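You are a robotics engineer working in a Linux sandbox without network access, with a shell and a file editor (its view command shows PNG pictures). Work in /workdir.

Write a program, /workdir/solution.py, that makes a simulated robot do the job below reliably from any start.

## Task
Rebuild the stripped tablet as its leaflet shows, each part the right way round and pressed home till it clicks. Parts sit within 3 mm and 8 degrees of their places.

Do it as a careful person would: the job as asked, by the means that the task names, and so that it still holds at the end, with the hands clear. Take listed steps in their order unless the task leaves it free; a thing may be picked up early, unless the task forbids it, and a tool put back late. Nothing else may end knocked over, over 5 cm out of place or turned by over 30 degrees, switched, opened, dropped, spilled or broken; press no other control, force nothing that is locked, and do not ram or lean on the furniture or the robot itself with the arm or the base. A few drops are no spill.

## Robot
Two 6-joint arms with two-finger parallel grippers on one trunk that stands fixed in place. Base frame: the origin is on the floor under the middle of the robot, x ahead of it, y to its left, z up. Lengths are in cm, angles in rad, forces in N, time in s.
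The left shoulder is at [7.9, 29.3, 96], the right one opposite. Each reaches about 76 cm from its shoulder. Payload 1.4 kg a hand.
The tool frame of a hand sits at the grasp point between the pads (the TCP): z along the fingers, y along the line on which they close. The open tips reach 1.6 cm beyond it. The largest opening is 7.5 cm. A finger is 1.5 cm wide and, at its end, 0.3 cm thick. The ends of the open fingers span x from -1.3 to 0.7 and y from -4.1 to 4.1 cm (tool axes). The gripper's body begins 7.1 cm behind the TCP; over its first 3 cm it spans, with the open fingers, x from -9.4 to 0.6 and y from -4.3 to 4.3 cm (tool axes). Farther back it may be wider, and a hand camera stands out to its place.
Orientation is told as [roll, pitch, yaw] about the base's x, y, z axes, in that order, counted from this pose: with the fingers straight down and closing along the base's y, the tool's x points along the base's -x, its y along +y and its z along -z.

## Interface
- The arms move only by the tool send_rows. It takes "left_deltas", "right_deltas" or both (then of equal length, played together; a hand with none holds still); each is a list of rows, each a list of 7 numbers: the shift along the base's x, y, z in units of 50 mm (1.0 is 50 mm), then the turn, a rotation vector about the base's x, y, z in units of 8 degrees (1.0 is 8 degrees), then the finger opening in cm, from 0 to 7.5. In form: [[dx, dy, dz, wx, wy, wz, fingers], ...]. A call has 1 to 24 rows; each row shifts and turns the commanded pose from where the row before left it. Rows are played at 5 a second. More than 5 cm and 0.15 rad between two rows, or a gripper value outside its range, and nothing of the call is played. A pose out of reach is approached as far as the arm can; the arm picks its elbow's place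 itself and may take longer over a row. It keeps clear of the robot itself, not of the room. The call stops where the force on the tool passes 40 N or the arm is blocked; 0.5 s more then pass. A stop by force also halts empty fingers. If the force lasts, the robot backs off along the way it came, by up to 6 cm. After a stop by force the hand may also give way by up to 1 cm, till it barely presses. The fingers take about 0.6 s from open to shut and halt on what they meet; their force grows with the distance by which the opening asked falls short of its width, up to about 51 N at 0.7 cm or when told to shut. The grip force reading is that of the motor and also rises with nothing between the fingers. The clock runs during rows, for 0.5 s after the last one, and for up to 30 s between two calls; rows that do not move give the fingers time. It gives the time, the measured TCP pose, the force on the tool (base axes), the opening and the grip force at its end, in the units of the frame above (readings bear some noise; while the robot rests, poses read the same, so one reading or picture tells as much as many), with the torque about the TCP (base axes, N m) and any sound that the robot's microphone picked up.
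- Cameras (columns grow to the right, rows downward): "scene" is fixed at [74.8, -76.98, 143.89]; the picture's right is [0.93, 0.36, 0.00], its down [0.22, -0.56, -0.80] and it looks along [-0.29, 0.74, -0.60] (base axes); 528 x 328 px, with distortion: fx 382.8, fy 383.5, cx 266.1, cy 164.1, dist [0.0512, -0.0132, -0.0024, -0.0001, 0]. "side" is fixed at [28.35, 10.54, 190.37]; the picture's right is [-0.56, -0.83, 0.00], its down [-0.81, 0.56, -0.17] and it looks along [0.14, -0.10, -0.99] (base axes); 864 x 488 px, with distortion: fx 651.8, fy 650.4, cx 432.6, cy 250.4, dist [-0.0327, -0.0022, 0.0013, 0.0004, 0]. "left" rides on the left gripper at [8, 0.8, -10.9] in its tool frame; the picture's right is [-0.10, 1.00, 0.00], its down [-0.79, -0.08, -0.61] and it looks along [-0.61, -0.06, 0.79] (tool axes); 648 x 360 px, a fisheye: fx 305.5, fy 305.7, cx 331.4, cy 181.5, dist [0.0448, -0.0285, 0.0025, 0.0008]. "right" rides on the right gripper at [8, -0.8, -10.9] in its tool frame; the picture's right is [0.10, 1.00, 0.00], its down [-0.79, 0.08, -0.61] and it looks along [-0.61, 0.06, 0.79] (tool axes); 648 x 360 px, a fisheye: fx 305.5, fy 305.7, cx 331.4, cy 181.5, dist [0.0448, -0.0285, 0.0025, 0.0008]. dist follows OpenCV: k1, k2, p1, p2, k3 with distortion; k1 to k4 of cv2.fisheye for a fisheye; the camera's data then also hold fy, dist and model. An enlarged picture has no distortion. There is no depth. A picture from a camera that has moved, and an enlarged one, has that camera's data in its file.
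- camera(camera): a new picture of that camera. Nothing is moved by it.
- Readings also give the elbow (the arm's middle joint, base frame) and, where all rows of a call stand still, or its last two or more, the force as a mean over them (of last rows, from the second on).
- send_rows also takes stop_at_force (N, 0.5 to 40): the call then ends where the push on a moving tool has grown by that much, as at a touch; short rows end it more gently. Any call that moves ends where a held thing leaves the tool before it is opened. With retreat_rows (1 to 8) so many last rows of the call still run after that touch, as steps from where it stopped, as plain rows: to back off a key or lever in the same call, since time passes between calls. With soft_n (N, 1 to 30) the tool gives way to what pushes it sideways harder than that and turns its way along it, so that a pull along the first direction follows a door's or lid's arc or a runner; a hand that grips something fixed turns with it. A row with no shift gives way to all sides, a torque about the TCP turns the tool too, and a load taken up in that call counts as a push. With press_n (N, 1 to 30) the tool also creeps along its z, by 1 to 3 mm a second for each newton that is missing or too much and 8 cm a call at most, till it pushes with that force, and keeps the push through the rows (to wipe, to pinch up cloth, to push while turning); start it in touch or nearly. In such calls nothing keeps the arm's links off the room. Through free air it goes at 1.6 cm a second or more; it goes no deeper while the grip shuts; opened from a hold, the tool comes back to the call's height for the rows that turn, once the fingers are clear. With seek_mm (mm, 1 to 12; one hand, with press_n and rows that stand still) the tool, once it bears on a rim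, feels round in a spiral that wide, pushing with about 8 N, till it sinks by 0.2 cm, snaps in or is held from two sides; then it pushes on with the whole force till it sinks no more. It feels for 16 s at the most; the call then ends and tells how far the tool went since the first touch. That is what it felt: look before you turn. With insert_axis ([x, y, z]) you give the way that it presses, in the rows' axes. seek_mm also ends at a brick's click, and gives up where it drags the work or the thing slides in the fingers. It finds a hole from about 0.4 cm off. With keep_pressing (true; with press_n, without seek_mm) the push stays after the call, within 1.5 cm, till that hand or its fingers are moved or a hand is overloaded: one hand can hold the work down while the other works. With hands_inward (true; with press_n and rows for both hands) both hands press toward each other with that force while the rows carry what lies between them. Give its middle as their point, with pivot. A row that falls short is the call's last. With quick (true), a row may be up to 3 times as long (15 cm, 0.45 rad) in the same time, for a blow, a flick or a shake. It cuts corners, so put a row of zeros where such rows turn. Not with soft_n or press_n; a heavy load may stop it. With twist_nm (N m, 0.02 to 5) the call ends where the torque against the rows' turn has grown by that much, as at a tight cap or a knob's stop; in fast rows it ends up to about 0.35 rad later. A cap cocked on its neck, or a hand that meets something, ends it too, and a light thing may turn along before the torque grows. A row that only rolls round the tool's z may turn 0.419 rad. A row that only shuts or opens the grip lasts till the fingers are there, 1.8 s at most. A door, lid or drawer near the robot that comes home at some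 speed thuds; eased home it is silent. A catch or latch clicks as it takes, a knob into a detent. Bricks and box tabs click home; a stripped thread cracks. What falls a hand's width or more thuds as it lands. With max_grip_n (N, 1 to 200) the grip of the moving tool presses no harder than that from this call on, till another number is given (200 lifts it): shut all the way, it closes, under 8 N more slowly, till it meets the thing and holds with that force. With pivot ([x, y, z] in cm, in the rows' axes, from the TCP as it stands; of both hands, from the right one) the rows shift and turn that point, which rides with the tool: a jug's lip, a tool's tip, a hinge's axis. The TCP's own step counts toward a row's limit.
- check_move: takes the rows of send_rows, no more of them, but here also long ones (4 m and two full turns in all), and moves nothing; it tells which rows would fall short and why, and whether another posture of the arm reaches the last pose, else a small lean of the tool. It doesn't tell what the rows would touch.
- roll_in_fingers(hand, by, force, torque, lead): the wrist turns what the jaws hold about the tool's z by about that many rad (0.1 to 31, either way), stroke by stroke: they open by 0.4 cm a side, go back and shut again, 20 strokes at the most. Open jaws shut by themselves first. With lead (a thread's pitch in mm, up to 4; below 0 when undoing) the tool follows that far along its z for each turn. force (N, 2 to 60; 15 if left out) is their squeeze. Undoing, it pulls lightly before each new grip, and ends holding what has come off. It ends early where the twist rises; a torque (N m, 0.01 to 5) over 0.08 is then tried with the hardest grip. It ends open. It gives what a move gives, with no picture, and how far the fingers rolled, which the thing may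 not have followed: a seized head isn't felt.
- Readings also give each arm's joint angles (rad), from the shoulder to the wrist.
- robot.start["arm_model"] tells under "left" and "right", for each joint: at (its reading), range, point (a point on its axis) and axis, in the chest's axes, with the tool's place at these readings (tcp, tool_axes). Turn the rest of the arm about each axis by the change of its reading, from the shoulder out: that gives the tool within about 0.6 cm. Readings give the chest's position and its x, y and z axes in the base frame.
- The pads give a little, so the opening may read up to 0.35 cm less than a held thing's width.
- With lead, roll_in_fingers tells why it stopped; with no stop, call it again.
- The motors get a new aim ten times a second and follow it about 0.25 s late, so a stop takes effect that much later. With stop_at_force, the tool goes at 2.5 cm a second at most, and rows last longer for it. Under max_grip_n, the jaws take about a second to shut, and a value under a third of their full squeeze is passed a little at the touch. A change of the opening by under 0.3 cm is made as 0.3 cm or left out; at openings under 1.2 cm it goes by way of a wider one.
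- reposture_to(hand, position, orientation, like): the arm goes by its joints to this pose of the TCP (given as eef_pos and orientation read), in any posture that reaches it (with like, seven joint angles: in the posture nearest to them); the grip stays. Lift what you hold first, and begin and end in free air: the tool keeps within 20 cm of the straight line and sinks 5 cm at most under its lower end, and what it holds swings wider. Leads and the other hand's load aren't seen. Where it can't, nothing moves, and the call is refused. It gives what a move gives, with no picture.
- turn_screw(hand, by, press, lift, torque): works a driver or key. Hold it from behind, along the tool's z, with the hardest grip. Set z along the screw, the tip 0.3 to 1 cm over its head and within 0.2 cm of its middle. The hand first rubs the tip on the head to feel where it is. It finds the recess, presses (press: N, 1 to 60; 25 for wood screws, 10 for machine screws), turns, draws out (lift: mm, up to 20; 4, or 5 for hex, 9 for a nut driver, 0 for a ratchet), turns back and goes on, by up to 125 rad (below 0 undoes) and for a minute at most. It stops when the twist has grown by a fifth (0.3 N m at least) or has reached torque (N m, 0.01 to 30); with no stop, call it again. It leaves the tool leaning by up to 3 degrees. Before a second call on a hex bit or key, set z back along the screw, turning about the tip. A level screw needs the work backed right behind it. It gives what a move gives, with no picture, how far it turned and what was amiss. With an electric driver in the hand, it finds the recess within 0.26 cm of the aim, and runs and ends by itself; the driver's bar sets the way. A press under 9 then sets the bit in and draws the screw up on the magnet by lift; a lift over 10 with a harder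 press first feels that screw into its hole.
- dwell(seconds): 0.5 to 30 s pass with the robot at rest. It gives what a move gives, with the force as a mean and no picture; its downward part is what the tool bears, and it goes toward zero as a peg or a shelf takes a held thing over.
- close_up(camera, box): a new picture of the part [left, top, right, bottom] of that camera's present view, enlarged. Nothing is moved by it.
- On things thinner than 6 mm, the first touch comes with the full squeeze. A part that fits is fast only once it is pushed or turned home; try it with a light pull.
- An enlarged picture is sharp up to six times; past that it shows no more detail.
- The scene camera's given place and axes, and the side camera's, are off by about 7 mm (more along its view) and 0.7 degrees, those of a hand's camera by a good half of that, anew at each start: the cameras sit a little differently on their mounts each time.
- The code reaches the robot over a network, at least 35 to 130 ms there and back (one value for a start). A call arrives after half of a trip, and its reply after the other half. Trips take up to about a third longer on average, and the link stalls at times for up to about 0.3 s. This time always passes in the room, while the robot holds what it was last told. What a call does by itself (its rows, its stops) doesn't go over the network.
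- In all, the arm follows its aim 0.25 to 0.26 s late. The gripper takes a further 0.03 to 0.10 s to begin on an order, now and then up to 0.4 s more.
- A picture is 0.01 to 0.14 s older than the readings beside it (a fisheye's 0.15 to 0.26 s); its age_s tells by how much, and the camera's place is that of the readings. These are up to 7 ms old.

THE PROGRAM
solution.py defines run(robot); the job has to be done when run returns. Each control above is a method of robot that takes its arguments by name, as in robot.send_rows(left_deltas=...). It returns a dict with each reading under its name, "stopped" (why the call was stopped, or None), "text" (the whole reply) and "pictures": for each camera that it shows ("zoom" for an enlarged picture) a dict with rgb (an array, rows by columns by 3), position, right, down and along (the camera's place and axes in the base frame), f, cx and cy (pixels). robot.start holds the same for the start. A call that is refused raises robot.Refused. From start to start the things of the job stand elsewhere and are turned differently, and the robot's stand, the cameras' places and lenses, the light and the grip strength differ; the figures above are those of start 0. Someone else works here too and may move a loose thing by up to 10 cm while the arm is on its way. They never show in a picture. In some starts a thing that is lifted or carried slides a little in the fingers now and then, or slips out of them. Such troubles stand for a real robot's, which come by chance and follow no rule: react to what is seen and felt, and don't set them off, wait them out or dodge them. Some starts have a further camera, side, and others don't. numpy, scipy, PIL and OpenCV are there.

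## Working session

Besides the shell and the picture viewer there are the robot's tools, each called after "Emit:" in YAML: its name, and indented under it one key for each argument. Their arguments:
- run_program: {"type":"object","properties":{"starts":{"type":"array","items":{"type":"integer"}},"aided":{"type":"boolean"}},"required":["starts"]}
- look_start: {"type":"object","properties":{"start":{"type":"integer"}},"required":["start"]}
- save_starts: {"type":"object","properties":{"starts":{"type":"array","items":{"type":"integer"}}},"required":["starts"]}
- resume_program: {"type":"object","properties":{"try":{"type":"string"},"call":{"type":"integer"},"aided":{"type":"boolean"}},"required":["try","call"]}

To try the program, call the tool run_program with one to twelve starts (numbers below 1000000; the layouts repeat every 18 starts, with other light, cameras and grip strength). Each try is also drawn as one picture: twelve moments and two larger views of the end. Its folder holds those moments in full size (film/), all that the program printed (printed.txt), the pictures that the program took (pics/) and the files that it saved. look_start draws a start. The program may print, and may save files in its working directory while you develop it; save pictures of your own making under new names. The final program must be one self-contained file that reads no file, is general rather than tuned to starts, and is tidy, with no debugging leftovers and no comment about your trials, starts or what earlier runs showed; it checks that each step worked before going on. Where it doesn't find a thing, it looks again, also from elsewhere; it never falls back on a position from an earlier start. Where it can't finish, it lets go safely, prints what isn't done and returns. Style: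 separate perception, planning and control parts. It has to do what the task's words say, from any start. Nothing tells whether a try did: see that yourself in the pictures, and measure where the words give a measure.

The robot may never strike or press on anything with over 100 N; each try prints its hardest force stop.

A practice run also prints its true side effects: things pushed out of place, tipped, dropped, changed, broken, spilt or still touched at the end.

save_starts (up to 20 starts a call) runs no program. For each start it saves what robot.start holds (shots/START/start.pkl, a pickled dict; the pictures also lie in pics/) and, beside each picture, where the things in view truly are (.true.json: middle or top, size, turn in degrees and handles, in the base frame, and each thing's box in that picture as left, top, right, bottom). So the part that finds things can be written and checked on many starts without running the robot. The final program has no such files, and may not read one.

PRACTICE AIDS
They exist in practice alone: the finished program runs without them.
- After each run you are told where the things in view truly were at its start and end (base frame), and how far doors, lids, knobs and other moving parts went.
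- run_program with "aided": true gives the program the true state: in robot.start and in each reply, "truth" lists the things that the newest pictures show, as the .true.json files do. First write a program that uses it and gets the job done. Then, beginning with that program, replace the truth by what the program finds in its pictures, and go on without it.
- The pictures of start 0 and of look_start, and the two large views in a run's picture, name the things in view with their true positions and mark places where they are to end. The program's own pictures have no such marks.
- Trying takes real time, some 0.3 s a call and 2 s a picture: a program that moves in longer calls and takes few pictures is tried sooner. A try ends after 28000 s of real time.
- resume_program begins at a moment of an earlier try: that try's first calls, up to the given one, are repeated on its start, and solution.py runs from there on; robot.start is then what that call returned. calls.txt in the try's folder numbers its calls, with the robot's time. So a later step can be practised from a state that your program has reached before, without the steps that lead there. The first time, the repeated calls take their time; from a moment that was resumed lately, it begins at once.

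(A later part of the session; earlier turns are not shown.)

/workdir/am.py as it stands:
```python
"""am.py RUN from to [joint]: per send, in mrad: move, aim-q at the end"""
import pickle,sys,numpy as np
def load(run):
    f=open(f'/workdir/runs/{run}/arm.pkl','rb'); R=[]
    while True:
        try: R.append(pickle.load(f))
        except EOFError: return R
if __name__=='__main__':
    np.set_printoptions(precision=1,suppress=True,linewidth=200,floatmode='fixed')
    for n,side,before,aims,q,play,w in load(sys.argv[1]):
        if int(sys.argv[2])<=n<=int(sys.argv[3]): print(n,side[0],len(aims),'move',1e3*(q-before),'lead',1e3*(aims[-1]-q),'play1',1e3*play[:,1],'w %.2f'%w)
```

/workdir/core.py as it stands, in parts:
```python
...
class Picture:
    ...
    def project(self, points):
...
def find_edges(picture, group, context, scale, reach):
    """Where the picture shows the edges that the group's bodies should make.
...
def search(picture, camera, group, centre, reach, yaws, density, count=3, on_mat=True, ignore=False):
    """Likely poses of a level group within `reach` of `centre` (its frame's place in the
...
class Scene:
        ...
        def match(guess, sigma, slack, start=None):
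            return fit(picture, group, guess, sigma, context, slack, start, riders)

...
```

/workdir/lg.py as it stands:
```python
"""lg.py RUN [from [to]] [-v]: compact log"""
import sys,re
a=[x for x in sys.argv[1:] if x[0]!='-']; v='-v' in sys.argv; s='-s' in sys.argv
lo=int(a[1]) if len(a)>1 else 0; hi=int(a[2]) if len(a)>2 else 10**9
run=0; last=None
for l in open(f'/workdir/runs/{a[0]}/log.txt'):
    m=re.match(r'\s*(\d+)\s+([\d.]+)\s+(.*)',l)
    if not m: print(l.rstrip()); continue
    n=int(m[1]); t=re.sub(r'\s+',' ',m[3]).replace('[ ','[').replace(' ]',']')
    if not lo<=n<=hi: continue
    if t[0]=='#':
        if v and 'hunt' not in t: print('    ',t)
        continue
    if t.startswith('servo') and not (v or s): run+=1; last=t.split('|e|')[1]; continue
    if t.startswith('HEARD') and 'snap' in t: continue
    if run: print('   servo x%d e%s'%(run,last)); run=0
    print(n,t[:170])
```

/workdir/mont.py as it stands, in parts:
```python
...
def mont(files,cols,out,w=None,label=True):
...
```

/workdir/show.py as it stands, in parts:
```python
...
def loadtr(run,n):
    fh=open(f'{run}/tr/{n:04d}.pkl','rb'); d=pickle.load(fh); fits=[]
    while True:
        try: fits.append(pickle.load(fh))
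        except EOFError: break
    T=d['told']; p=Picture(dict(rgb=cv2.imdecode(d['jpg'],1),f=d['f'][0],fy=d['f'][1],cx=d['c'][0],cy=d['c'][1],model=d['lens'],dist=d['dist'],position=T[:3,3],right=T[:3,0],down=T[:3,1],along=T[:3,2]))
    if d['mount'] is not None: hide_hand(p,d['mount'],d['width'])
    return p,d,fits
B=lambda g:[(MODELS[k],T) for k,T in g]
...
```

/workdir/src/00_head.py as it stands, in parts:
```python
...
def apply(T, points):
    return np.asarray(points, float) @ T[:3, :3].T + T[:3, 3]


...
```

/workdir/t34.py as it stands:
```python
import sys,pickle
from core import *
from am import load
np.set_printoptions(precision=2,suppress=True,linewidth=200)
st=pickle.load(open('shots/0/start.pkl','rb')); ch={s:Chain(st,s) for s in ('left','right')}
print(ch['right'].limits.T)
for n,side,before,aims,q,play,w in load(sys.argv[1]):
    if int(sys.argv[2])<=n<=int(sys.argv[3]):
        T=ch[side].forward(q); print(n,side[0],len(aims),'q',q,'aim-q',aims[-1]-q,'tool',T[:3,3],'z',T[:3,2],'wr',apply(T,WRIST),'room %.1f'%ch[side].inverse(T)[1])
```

```bash
cd /workdir && python lg.py 029_start63 1230 1236 -v; python lg.py 029_start63 1320 1350 -v | cut -c1-150 | head -50; grep -n " #" runs/029_start63/log.txt | awk '$2>=925 && $2<=1012 {print $2,$4}' | uniq | tr '\n' ';'
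```

```text
     #353 sight 0.89 2006
     #353 measure rear camera 0.98 57
1230 DONE rear camera [0.004 -0.001 0. 0. 0. 0.029] TRUE rear camera [44.6, 12.0, 74.9] yaw -90.0 tilt 0 z [74.6, 75.3]
1230 CHECKPOINT 1230 == fit motor pics 375 real 1519s cpu 288s
1230 route right cost 0.0 + 0.1 pitch 10 at [-0. -0.4 0.] w 1.3 open 1.8 3.2752608480661682 final tilt 0.00
     #354 sight 0.89 771
     #354 measure motor 0.22 14
     #354 measure motor 0.00 0
1235 SETBACK the motor is not where it was
1235 CHECKPOINT 1235 lost motor pics 376 real 1525s cpu 290s
1320 SETBACK stopped in row 3 (right hand): the force on the tool passed its limit at 40 N (the readings are from after the stop); the commanded pose 
1327 righting right cost 0.2 tilt 50 -> 30 hand tilt 14 -> 6 w 1.3 at [25.382 -9.943 74.319]
     #377 sight 0.71 279
     #377 measure motor 0.05 3
     #377 measure motor 0.05 3
     #377 measure motor 0.07 4
     #377 measure motor 1.00 60
     #377 measure motor 1.00 60
1330 SETBACK the motor has moved
1330 righting left cost 0.2 tilt 91 -> 43 hand tilt 12 -> 36 w 1.3 at [25.375 -13.943 74.858]
     #378 sight 0.23 74
     #378 measure motor 0.00 0
     #378 measure motor 0.00 0
     #378 measure motor 0.93 68
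     #379 sight 0.13 61
     #379 measure motor 0.82 59
1339 SETBACK the motor has moved
1339 righting left cost 0.9 tilt 90 -> 34 hand tilt 38 -> 18 w 1.3 at [25.382 -9.943 74.594]
     #380 sight 0.96 291
     #380 measure motor 0.00 0
     #380 measure motor 0.00 0
     #380 measure motor 0.00 0
     #380 measure motor 0.96 70
     #380 measure motor 0.94 68
1342 SETBACK the motor has moved
1342 righting right cost 1.8 tilt 94 -> 36 hand tilt 40 -> 18 w 1.3 at [25.382 -9.943 74.3]
     #381 sight 0.75 204
     #381 measure motor 0.98 49
     #381 measure motor 0.96 51
     #382 sight 0.61 147
     #382 measure motor 0.88 51
1350 servo [1.391 -0.493 0.045 -0.058 -0.006] z -0.13 |e| 11.9
927 #267;931 #268;934 #269;936 #270;938 #271;940 #272;943 #273;946 #274;955 #275;958 #276;961 #277;963 #278;965 #279;969 #280;974 #281;976 #282;979 #283;982 #284;984 #285;987 #286;993 #287;
```

```bash
cd /workdir && python lg.py 029_start63 927 950 -v | cut -c1-150 | head -30; python show.py 029_start63 fp 268 270 274 354 378 381
```

```text
     #267 sight 0.88 2076
     #267 measure ribbon 0.79 213
927 DONE ribbon [0.005 -0.101 0. 0. 0. -0.035] TRUE tablet ribbon [37.6, 2.9, 75.0] yaw -92.0 tilt 0 z [74.8, 75.2]
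927 CHECKPOINT 927 == fit modem pics 289 real 1137s cpu 189s
927 route right cost 1.5 + 0.1 pitch 28 at [-0. -0.159 -0.06] w 2.2 open 2.7 4.2 final tilt 0.00
     #268 sight 0.86 1357
     #268 measure modem 0.55 164
     #268 measure modem 0.91 273
931 SETBACK the modem can't be taken as planned
931 route right cost 0.7 + 1.2 pitch 20 at [0.25 -0. -0.06] w 3.0 open 3.5 5.0 final tilt 0.00
     #269 sight 0.93 1006
     #269 measure modem 0.70 193
     #269 measure modem 0.69 193
     #270 sight 0.96 723
     #270 measure modem 0.70 193
936 servo [0.044 -0.96 -0.007 -0.047 0.003] z -0.10 |e| 4.9
     #271 sight 0.93 723
     #271 measure modem 0.71 194
938 servo [-0.033 -0.333 -0.011 -0.022 0.003] z -0.07 |e| 1.7
     #272 sight 0.90 705
     #272 measure modem 0.68 191
     #272 measure modem 0.67 191
940 servo [-0.002 0.125 -0.009 -0.004 -0.009] z -0.05 |e| 0.7
     #273 sight 0.95 623
     #273 measure modem 0.66 191
     #273 measure modem 0.64 177
943 servo [-0.04 -0.021 -0.011 -0.01 -0.009] z -0.11 |e| 0.2
     #274 sight 0.93 646
     #274 measure modem 0.60 123
     #274 measure modem 0.60 123
```

View /workdir/v/a.png

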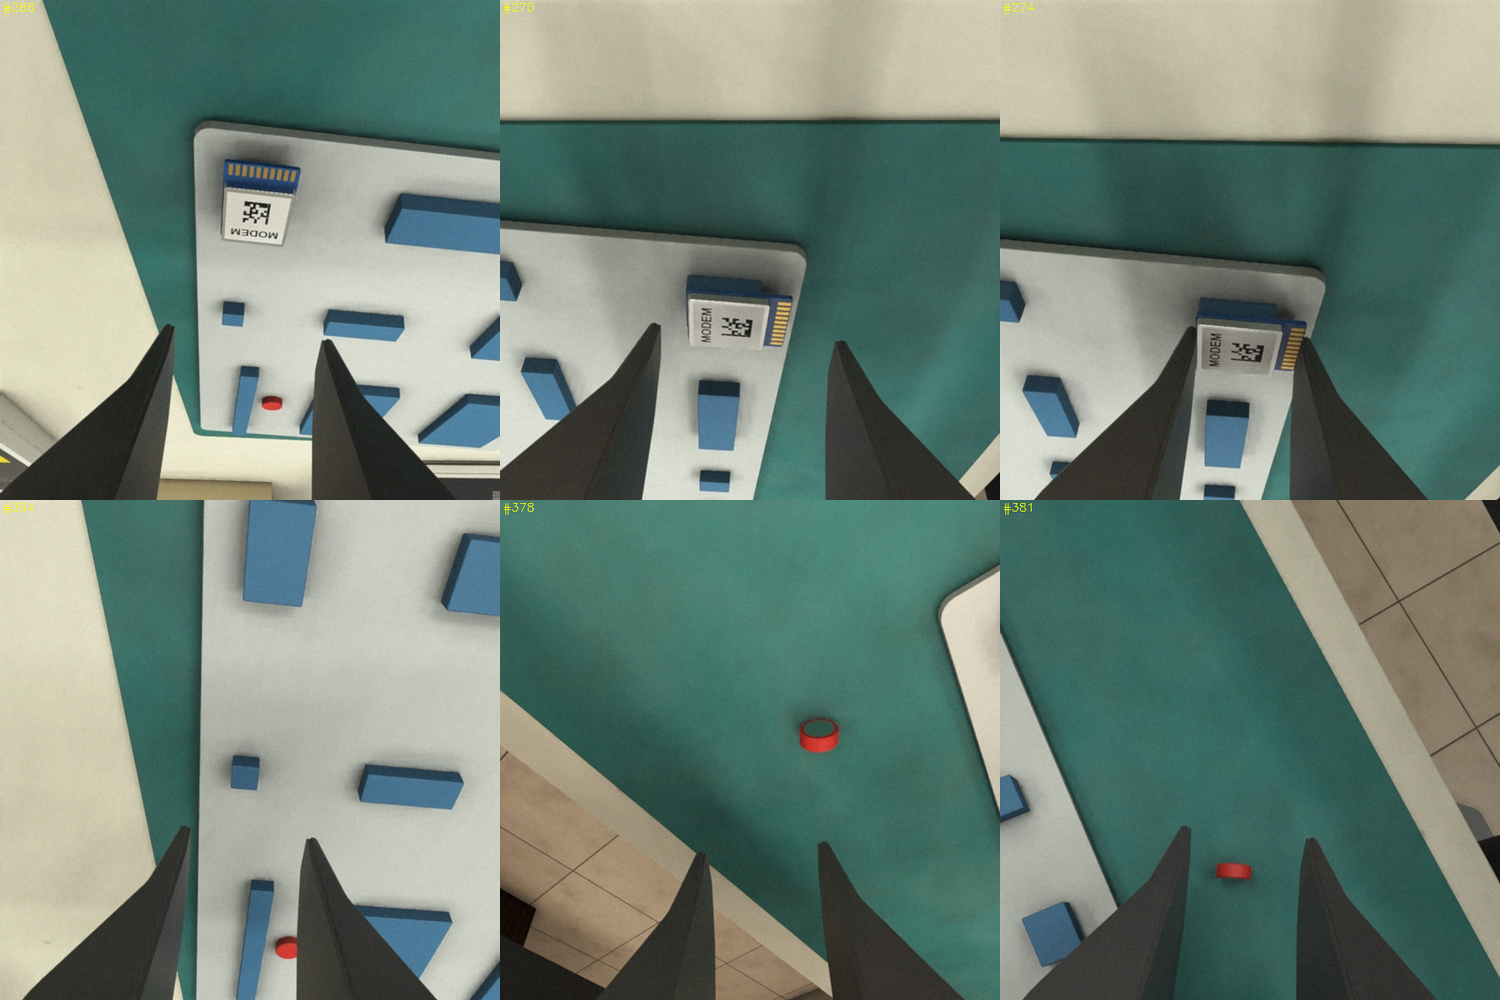

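```bash
cd /workdir && python lg.py 029_start63 505 700 | grep -v "pushed\|servo x" | cut -c1-170 | head -50; grep -n " #" runs/029_start63/log.txt | awk '$2>=122 && $2<=700 {print $2,$4}' | uniq | awk 'NR%3==0' | tr '\n' ';'; grep "blocked" runs/029_start63/log.txt | cut -c1-250 | head -2
```

```text
511 DONE small can [0.014 0.012 0. 0. 0. 0.004] TRUE small shield can [44.7, 1.1, 75.0] yaw 90.0 tilt 0 z [74.8, 75.1]
511 CHECKPOINT 511 == fit heat sink pics 157 real 634s cpu 103s
511 route right cost 0.6 + 0.1 pitch 20 at [0.25 -0. -0.12] w 2.2 open 2.7 4.2 final tilt 0.00
528 closed w 2.15 tips at [0.448 0.03 -0.159]
532 TESTDROP heat sink from [39.844 -22.209 77.379]
534 SETBACK test drop
534 SETBACK the heat sink is not in the fingers
534 CHECKPOINT 534 lost heat sink pics 162 real 658s cpu 106s
540 found heat sink 0.81 [34.458 -27.886 74.857] yaw -171 tilt 180
540 FIND True heat sink [34.458 -27.886 74.707] tilt 180 TRUE heat sink [35.0, -27.0, 74.9] yaw -91.0 tilt 0
540 righting right cost 1.8 tilt 180 -> 68 hand tilt 40 -> 72 w 2.2 at [25.434 22.057 82.995]
543 SETBACK the heat sink is not where it was
543 CHECKPOINT 543 lost heat sink pics 165 real 676s cpu 113s
549 found heat sink 0.83 [34.457 -27.884 74.857] yaw 129 tilt 180
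549 FIND True heat sink [34.457 -27.885 74.707] tilt 180 TRUE heat sink [35.0, -27.0, 74.9] yaw -91.0 tilt 0
549 righting right cost 3.3 tilt 180 -> 68 hand tilt 40 -> 72 w 2.2 at [25.434 22.057 82.995]
552 SETBACK the heat sink is not where it was
552 CHECKPOINT 552 lost heat sink pics 168 real 699s cpu 124s
561 found heat sink 0.96 [34.496 -27.886 74.832] yaw -131 tilt 180
561 FIND True heat sink [34.497 -27.886 74.682] tilt 180 TRUE heat sink [35.0, -27.0, 74.9] yaw -91.0 tilt 0
561 slide heat sink right spot [0. -0. 0.14] shift [-0.521 -2.954 0.] pitch 0
572 went [-0.759 -3.039 -0.011] hand turned [-0.006 0.004 -0.006] lag [-0.021 -0.002 0.023 -0.027 0.035 -0.029]
576 dragged to [33.603 -30.9 74.982] yaw -136 tilt 179
576 righting right cost 1.3 tilt 179 -> 68 hand tilt 40 -> 72 w 2.2 at [25.434 22.057 82.995]
619 SETBACK the work is not where it was
619 righting right cost 1.8 tilt 176 -> 69 hand tilt 40 -> 72 w 2.2 at [25.434 22.057 82.995]
637 SETBACK the work is not where it was
637 righting right cost 5.0 tilt 175 -> 72 hand tilt 38 -> 66 w 2.2 at [25.369 -17.943 80.905]
658 SETBACK the fingers missed the heat sink
658 righting right cost 3.0 tilt 180 -> 68 hand tilt 40 -> 72 w 2.2 at [25.434 22.057 82.995]
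131 #35;138 #38;153 #41;160 #44;171 #47;178 #50;189 #53;205 #56;213 #59;228 #62;239 #65;251 #68;258 #71;269 #74;285 #77;292 #80;310 #83;324 #86;332 #89;344 #92;352 #95;365 #98;379 #101;386 #104;401 #107;409 #110;428 #113;435 #116;453 #119;464 #122;477 #125;484 #128;491 #131;504 #134;520 #137;528 #140;543 #143;552 #146;561 #149;568 #152;581 #155;587 #158;593 #161;599 #164;605 #167;614 #170;625 #173;634 #176;644 #179;651 #182;665 #185;671 #188;677 #191;683 #194;689 #197;699 #200; 196  258.5    STOPPED send_rows stopped in row 5 (right hand): the arm was blocked (hand on something outside); the commanded pose is now the measured one
 198  260.7    SETBACK stopped in row 5 (right hand): the arm was blocked (hand on something outside); the commanded pose is now the measured one
```

```bash
cd /workdir && python lg.py 029_start63 183 200 | cut -c1-150; python show.py 029_start63 fp 137 141 142 143 155 179
```

```text
183 lies [0.017 -0.018 0. 0. 0. 0.002]
   servo x1 e 0.6
193 pushed 12 lag 6.7 tip [0.135 -0.198 0.241]
194 pushed 18 lag 9.3 tip [0.121 -0.246 0.237]
195 pushed 24 lag 12.0 tip [0.125 -0.184 0.221]
196 STOPPED send_rows stopped in row 5 (right hand): the arm was blocked (hand on something outside); the commanded pose is now the measured one
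198 SETBACK stopped in row 5 (right hand): the arm was blocked (hand on something outside); the commanded pose is now the measured one
199 DONE main board [-0.002 0.004 0. 0. 0. 0.002] TRUE tablet main board [43.9, 2.9, 74.7] yaw -90.0 tilt 0 z [74.6, 74.9]
199 CHECKPOINT 199 == fit socket board pics 76 real 275s cpu 52s
199 route right cost 0.2 + 0.1 pitch 10 at [0.4 -0. -0.12] w 1.6 open 2.1 3.6 final tilt 0.00
```

View /workdir/v/a.png

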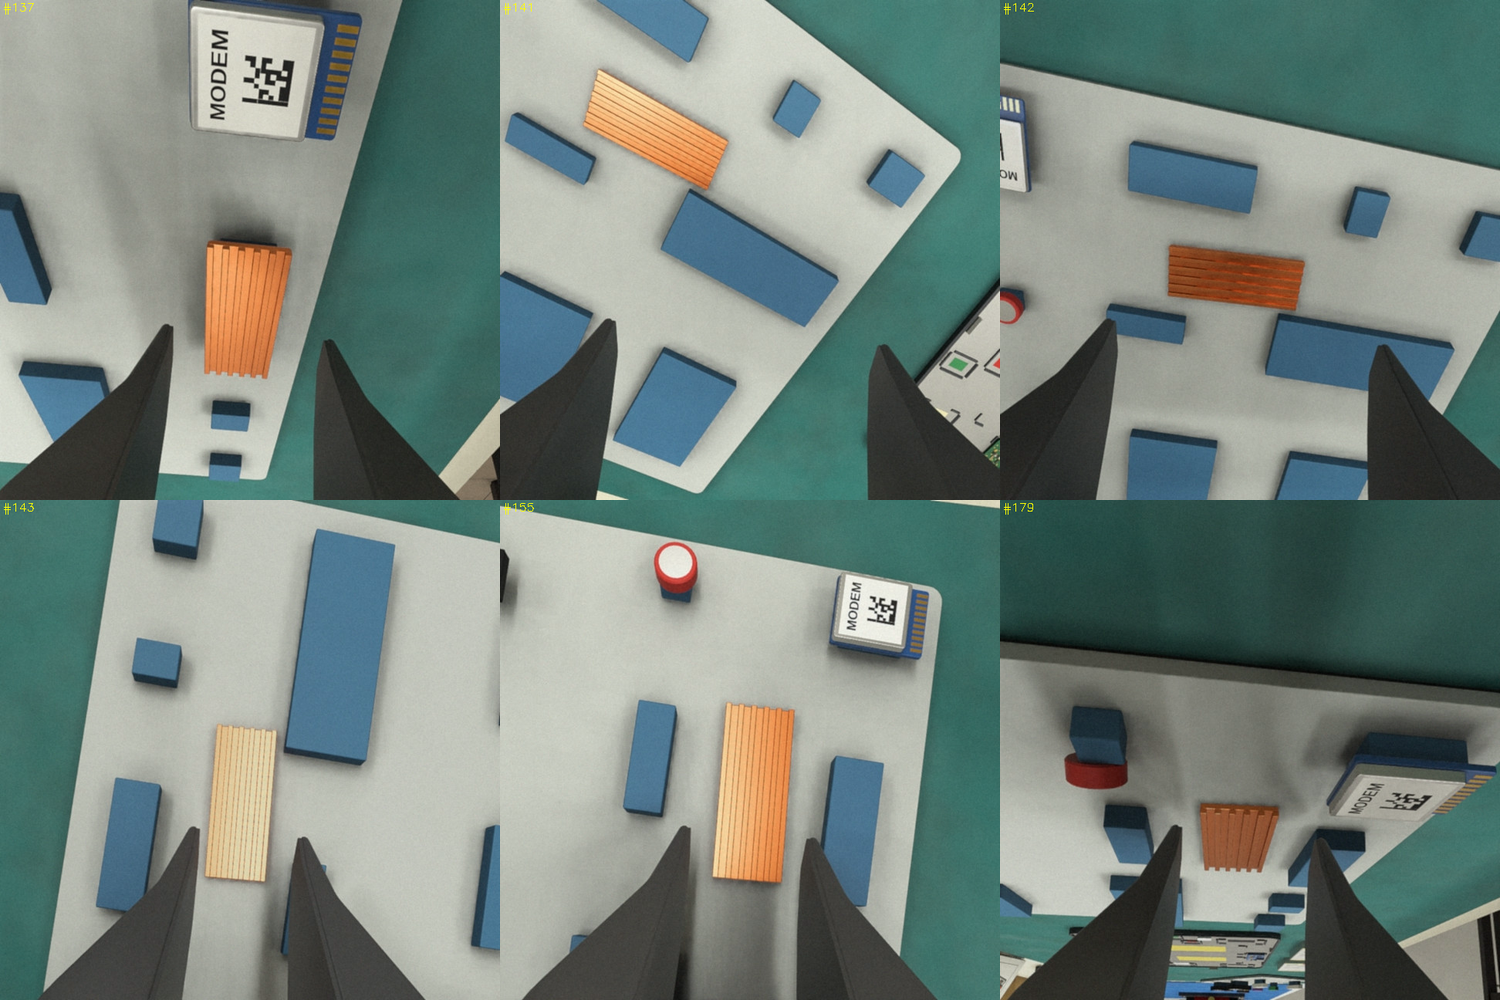

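```bash
cd /workdir && grep -n " #" runs/029_start62/log.txt | awk '($2>=1560 && $2<=1572)||($2>=1630 && $2<=1638)||($2>=1825 && $2<=1872) {print $2,$4}' | uniq | tr '\n' ';'; grep " #.*hunt" runs/029_start62/log.txt | awk '$1==1569||$1==1636' | sed 's/  */ /g' | sort -t= -k2 -r | uniq | head -12
```

```text
1560.6 sight;1560.6 measure;1562.3 sight;1562.3 measure;1563.6 sight;1563.6 measure;1564.9 sight;1564.9 measure;1566.6 sight;1566.6 measure;1569.4 sight;1569.4 measure;1637.4 sight;1637.4 measure;1825.1 sight;1834.9 sight;1834.9 measure;1847.3 sight;1847.3 measure;1849.3 sight;1849.3 measure;1850.8 sight;1850.8 measure;1853.4 sight;1853.4 measure;1856.2 sight;1856.2 measure;1858.9 sight;1858.9 measure;1636 2293.3 #448 hunt headphone socket q=0.99 0.99 76
1636 2293.3 #448 hunt headphone socket q=0.97 0.98 79
1636 2293.3 #448 hunt headphone socket q=0.96 0.96 79
1636 2293.3 #448 hunt headphone socket q=0.93 0.93 54
1569 2148.3 #434 hunt headphone socket q=0.91 0.92 65
1636 2293.3 #448 hunt headphone socket q=0.91 0.91 50
1569 2148.3 #434 hunt headphone socket q=0.90 0.90 65
1569 2148.3 #434 hunt headphone socket q=0.89 0.89 71
1636 2293.3 #448 hunt headphone socket q=0.89 0.89 58
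1569 2148.3 #434 hunt headphone socket q=0.87 0.87 68
1569 2148.3 #434 hunt headphone socket q=0.86 0.87 58
1569 2148.3 #434 hunt headphone socket q=0.86 0.87 45
```

```bash
cd /workdir && grep " #" runs/029_start62/log.txt | awk '($1>=1825 && $1<=1872) {print $1,$3}' | uniq | tr '\n' ';'; grep " #434 " runs/029_start62/log.txt | sed 's/  */ /g' | head -3;  python show.py 029_start62 fp 434 448 497 498 499 504
```

```text
1825 #493;1827 #494;1841 #495;1844 #496;1847 #497;1850 #498;1853 #499;1856 #500;1862 #501;1864 #502;1867 #503;1870 #504;1569 2148.3 #434 sight 0.85 551
1569 2148.3 #434 hunt headphone socket q=0.67 0.77 72
1569 2148.3 #434 hunt headphone socket q=0.67 0.77 72
```

View /workdir/v/a.png

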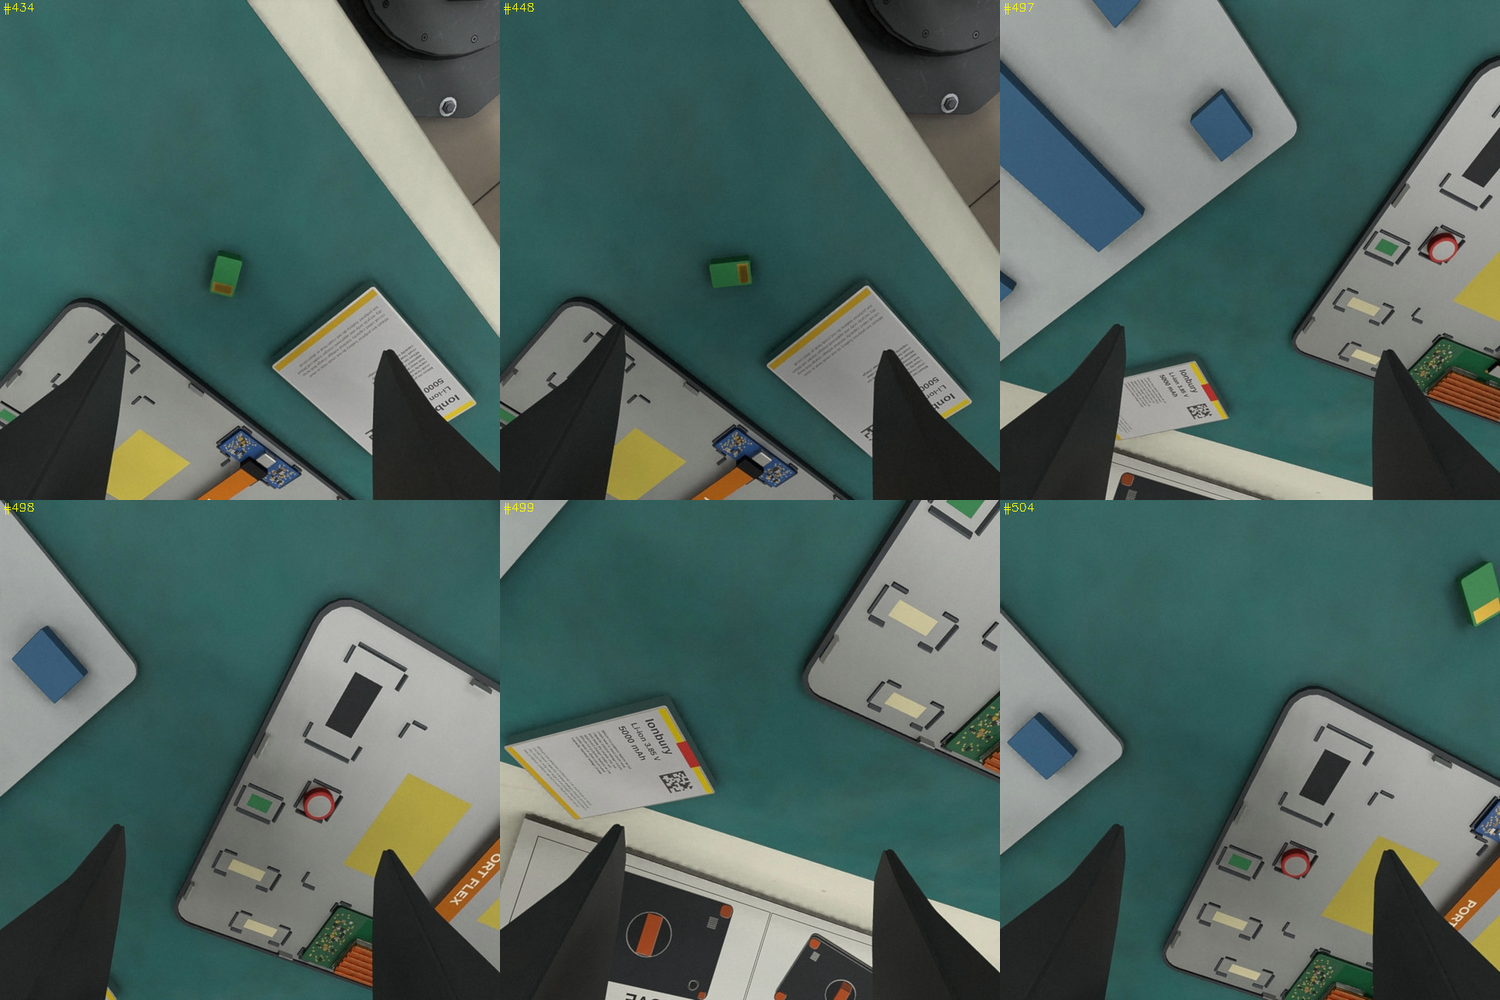

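```bash
cd /workdir && python lg.py 029_start62 1813 1860 -v| cut -c1-170 | head -40; sed -n '1829,1842p' runs/029_start62/calls.txt | tr '\n' ';'; python t34.py 029_start62 1828 1841
```

```text
     #489 sight 0.78 1116
     #489 measure headphone socket 0.91 79
     #489 measure headphone socket 0.92 81
1813 SETBACK the headphone socket can't be taken as planned
1813 FAILED headphone socket the headphone socket can't be taken as planned
1815 CHECKPOINT 1815 == fit antenna pics 511 real 2422s cpu 495s
1815 route left cost 2.0 + 0.1 pitch 28 at [-0. -0.159 0.15] w 2.8 open 3.3 4.8 final tilt 0.00
     #490 sight 0.97 839
     #490 measure antenna 0.99 196
     #491 sight 0.95 906
     #491 measure antenna 0.94 188
1820 servo [0.687 -0.092 -0.004 -0.03 0.001] z -0.25 |e| 3.5
     #492 sight 0.95 826
     #492 measure antenna 0.76 153
1822 servo [-0.006 -0.024 -0. -0.003 0.001] z 0.02 |e| 0.1
     #493 sight 0.95 882
     #493 measure antenna 0.92 183
1825 servo [-0.126 -0.011 -0.001 -0. 0.001] z 0.10 |e| 0.4
     #494 sight 0.95 888
     #494 measure antenna 0.94 145
1827 closed w 2.70 tips at [-0.025 -0.025 0.159]
1831 TESTDROP antenna from [37.789 25.708 76.99]
1833 SETBACK test drop
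1833 route left cost 0.0 + 1.6 pitch 28 at [-0.025 -0.025 0.159] w 1.0 open 1.5 None final tilt 0.00
1835 SETBACK the antenna is not in the fingers
1835 CHECKPOINT 1835 lost antenna pics 516 real 2444s cpu 497s
     #495 sight 0.87 2229
     #496 sight 0.93 482
     #497 sight 0.92 602
     #498 sight 0.90 1725
     #499 sight 0.95 832
     #500 sight 0.96 794
1856 found antenna 0.74 [48.81 -19.525 75.714] yaw -33 tilt 154
1856 FIND True antenna [48.87 -19.422 75.471] tilt 154 TRUE 
1856 slide antenna right spot [-0.1 -0. 0.54] shift [0.521 -2.954 0.] pitch 10
1829 2702.0 s send_rows;1830 2702.8 s reposture_to;1831 2704.7 s send_rows;1832 2706.2 s send_rows;1833 2707.0 s reposture_to;1834 2707.9 s reposture_to;1835 2712.5 s send_rows;1836 2713.5 s reposture_to;1837 2719.0 s send_rows;1838 2720.0 s send_rows;1839 2720.8 s reposture_to;1840 2725.0 s send_rows;1841 2725.2 s close_up;1842 2736.8 s reposture_to;[[-2.58 -1.54  0.03 -1.54  0.03 -2.06]
 [ 3.02  2.06  3.05  1.54  3.11  2.06]]
1828 l 5 q [ 0.08  0.13  2.64 -0.21  1.6   0.09] aim-q [ 0.   -0.03  0.   -0.01 -0.    0.  ] tool [35.21 27.64 79.03] z [ 0.55 -0.02 -0.84] wr [29.77 27.97 95.31] room 4.1
1829 l 1 q [ 0.08  0.13  2.64 -0.21  1.6   0.09] aim-q [ 0.   -0.01 -0.   -0.    0.    0.  ] tool [35.19 27.62 78.98] z [ 0.55 -0.02 -0.84] wr [29.78 27.97 95.27] room 4.1
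1835 l 19 q [0.7  1.07 0.95 0.67 1.86 0.65] aim-q [ 0.01  0.04 -0.03  0.03  0.02  0.02] tool [50.98 -5.45 80.21] z [ 0.5  -0.06 -0.86] wr [46.46 -4.37 96.74] room 3.2
1838 l 26 q [-0.73  0.15  1.74  1.25  1.57 -0.03] aim-q [-0.01 -0.02  0.01  0.02 -0.02 -0.02] tool [26.06 47.98 96.2 ] z [ 0.01  0.01 -1.  ] wr [ 29.29  50.67 112.85] room 2.9
1840 r 17 q [0.5  0.85 1.05 1.09 1.5  0.13] aim-q [ 0.    0.03 -0.04 -0.01 -0.01  0.01] tool [45.89 -6.22 86.91] z [ 0.1   0.14 -0.99] wr [ 48.22  -6.92 103.91] room 4.1
```

```bash
cd /workdir && cat > t35.py <<'E'
"""crop round the best hunt hypothesis of the last picture before each 'found'"""
from show import *
import re
run='runs/'+sys.argv[1]; lo,hi=int(sys.argv[2]),int(sys.argv[3]); ims=[]; last=None
for l in open(run+'/log.txt'):
    m=re.match(r'\s*(\d+)\s+[\d.]+\s+(.*)',l)
    if not m or not lo<=int(m[1])<=hi: continue
    if m[2].startswith('#') and 'hunt' in m[2]: last=int(m[2].split()[0][1:])
    if m[2].startswith('found'):
        q=re.search(r' (\d\.\d\d) ',m[2])[1]; p,d,fits=loadtr(run,last)
        f=next((f for f in fits if f[0].endswith('q='+q)),None)
        if not f: continue
        b=B(f[1]); c=p.project(apply(b[0][1],b[0][0].middle)); r=int(max(50,1.4*b[0][0].radius*p.f[0]/np.linalg.norm(b[0][1][:3,3])))
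        im=cv2.getRectSubPix(p.rgb,(2*r,2*r),tuple(c)).astype(np.uint8); im=cv2.resize(im,(240,240),interpolation=cv2.INTER_CUBIC)
        e=find_edges(p,b,[],1,4); uv=p.project(e.points); hit=((abs(e.places-(uv*e.normals).sum(1)[:,None])<1.5)&(e.strength>0)).any(1)
        for (u,v),h in zip(((uv-c+r)*120/r).round().astype(int),hit): im[v:v+2,u:u+2]=(0,255,255) if h else (255,0,255)
        cv2.putText(im,f'#{last} q{q} t'+m[2].split('tilt')[1],(3,14),0,.5,(255,255,0)); ims.append(im)
mont(ims,6,'v/a.png',None)
E
python t35.py 029_start62 1835 2600
```

```text
(no output)
```

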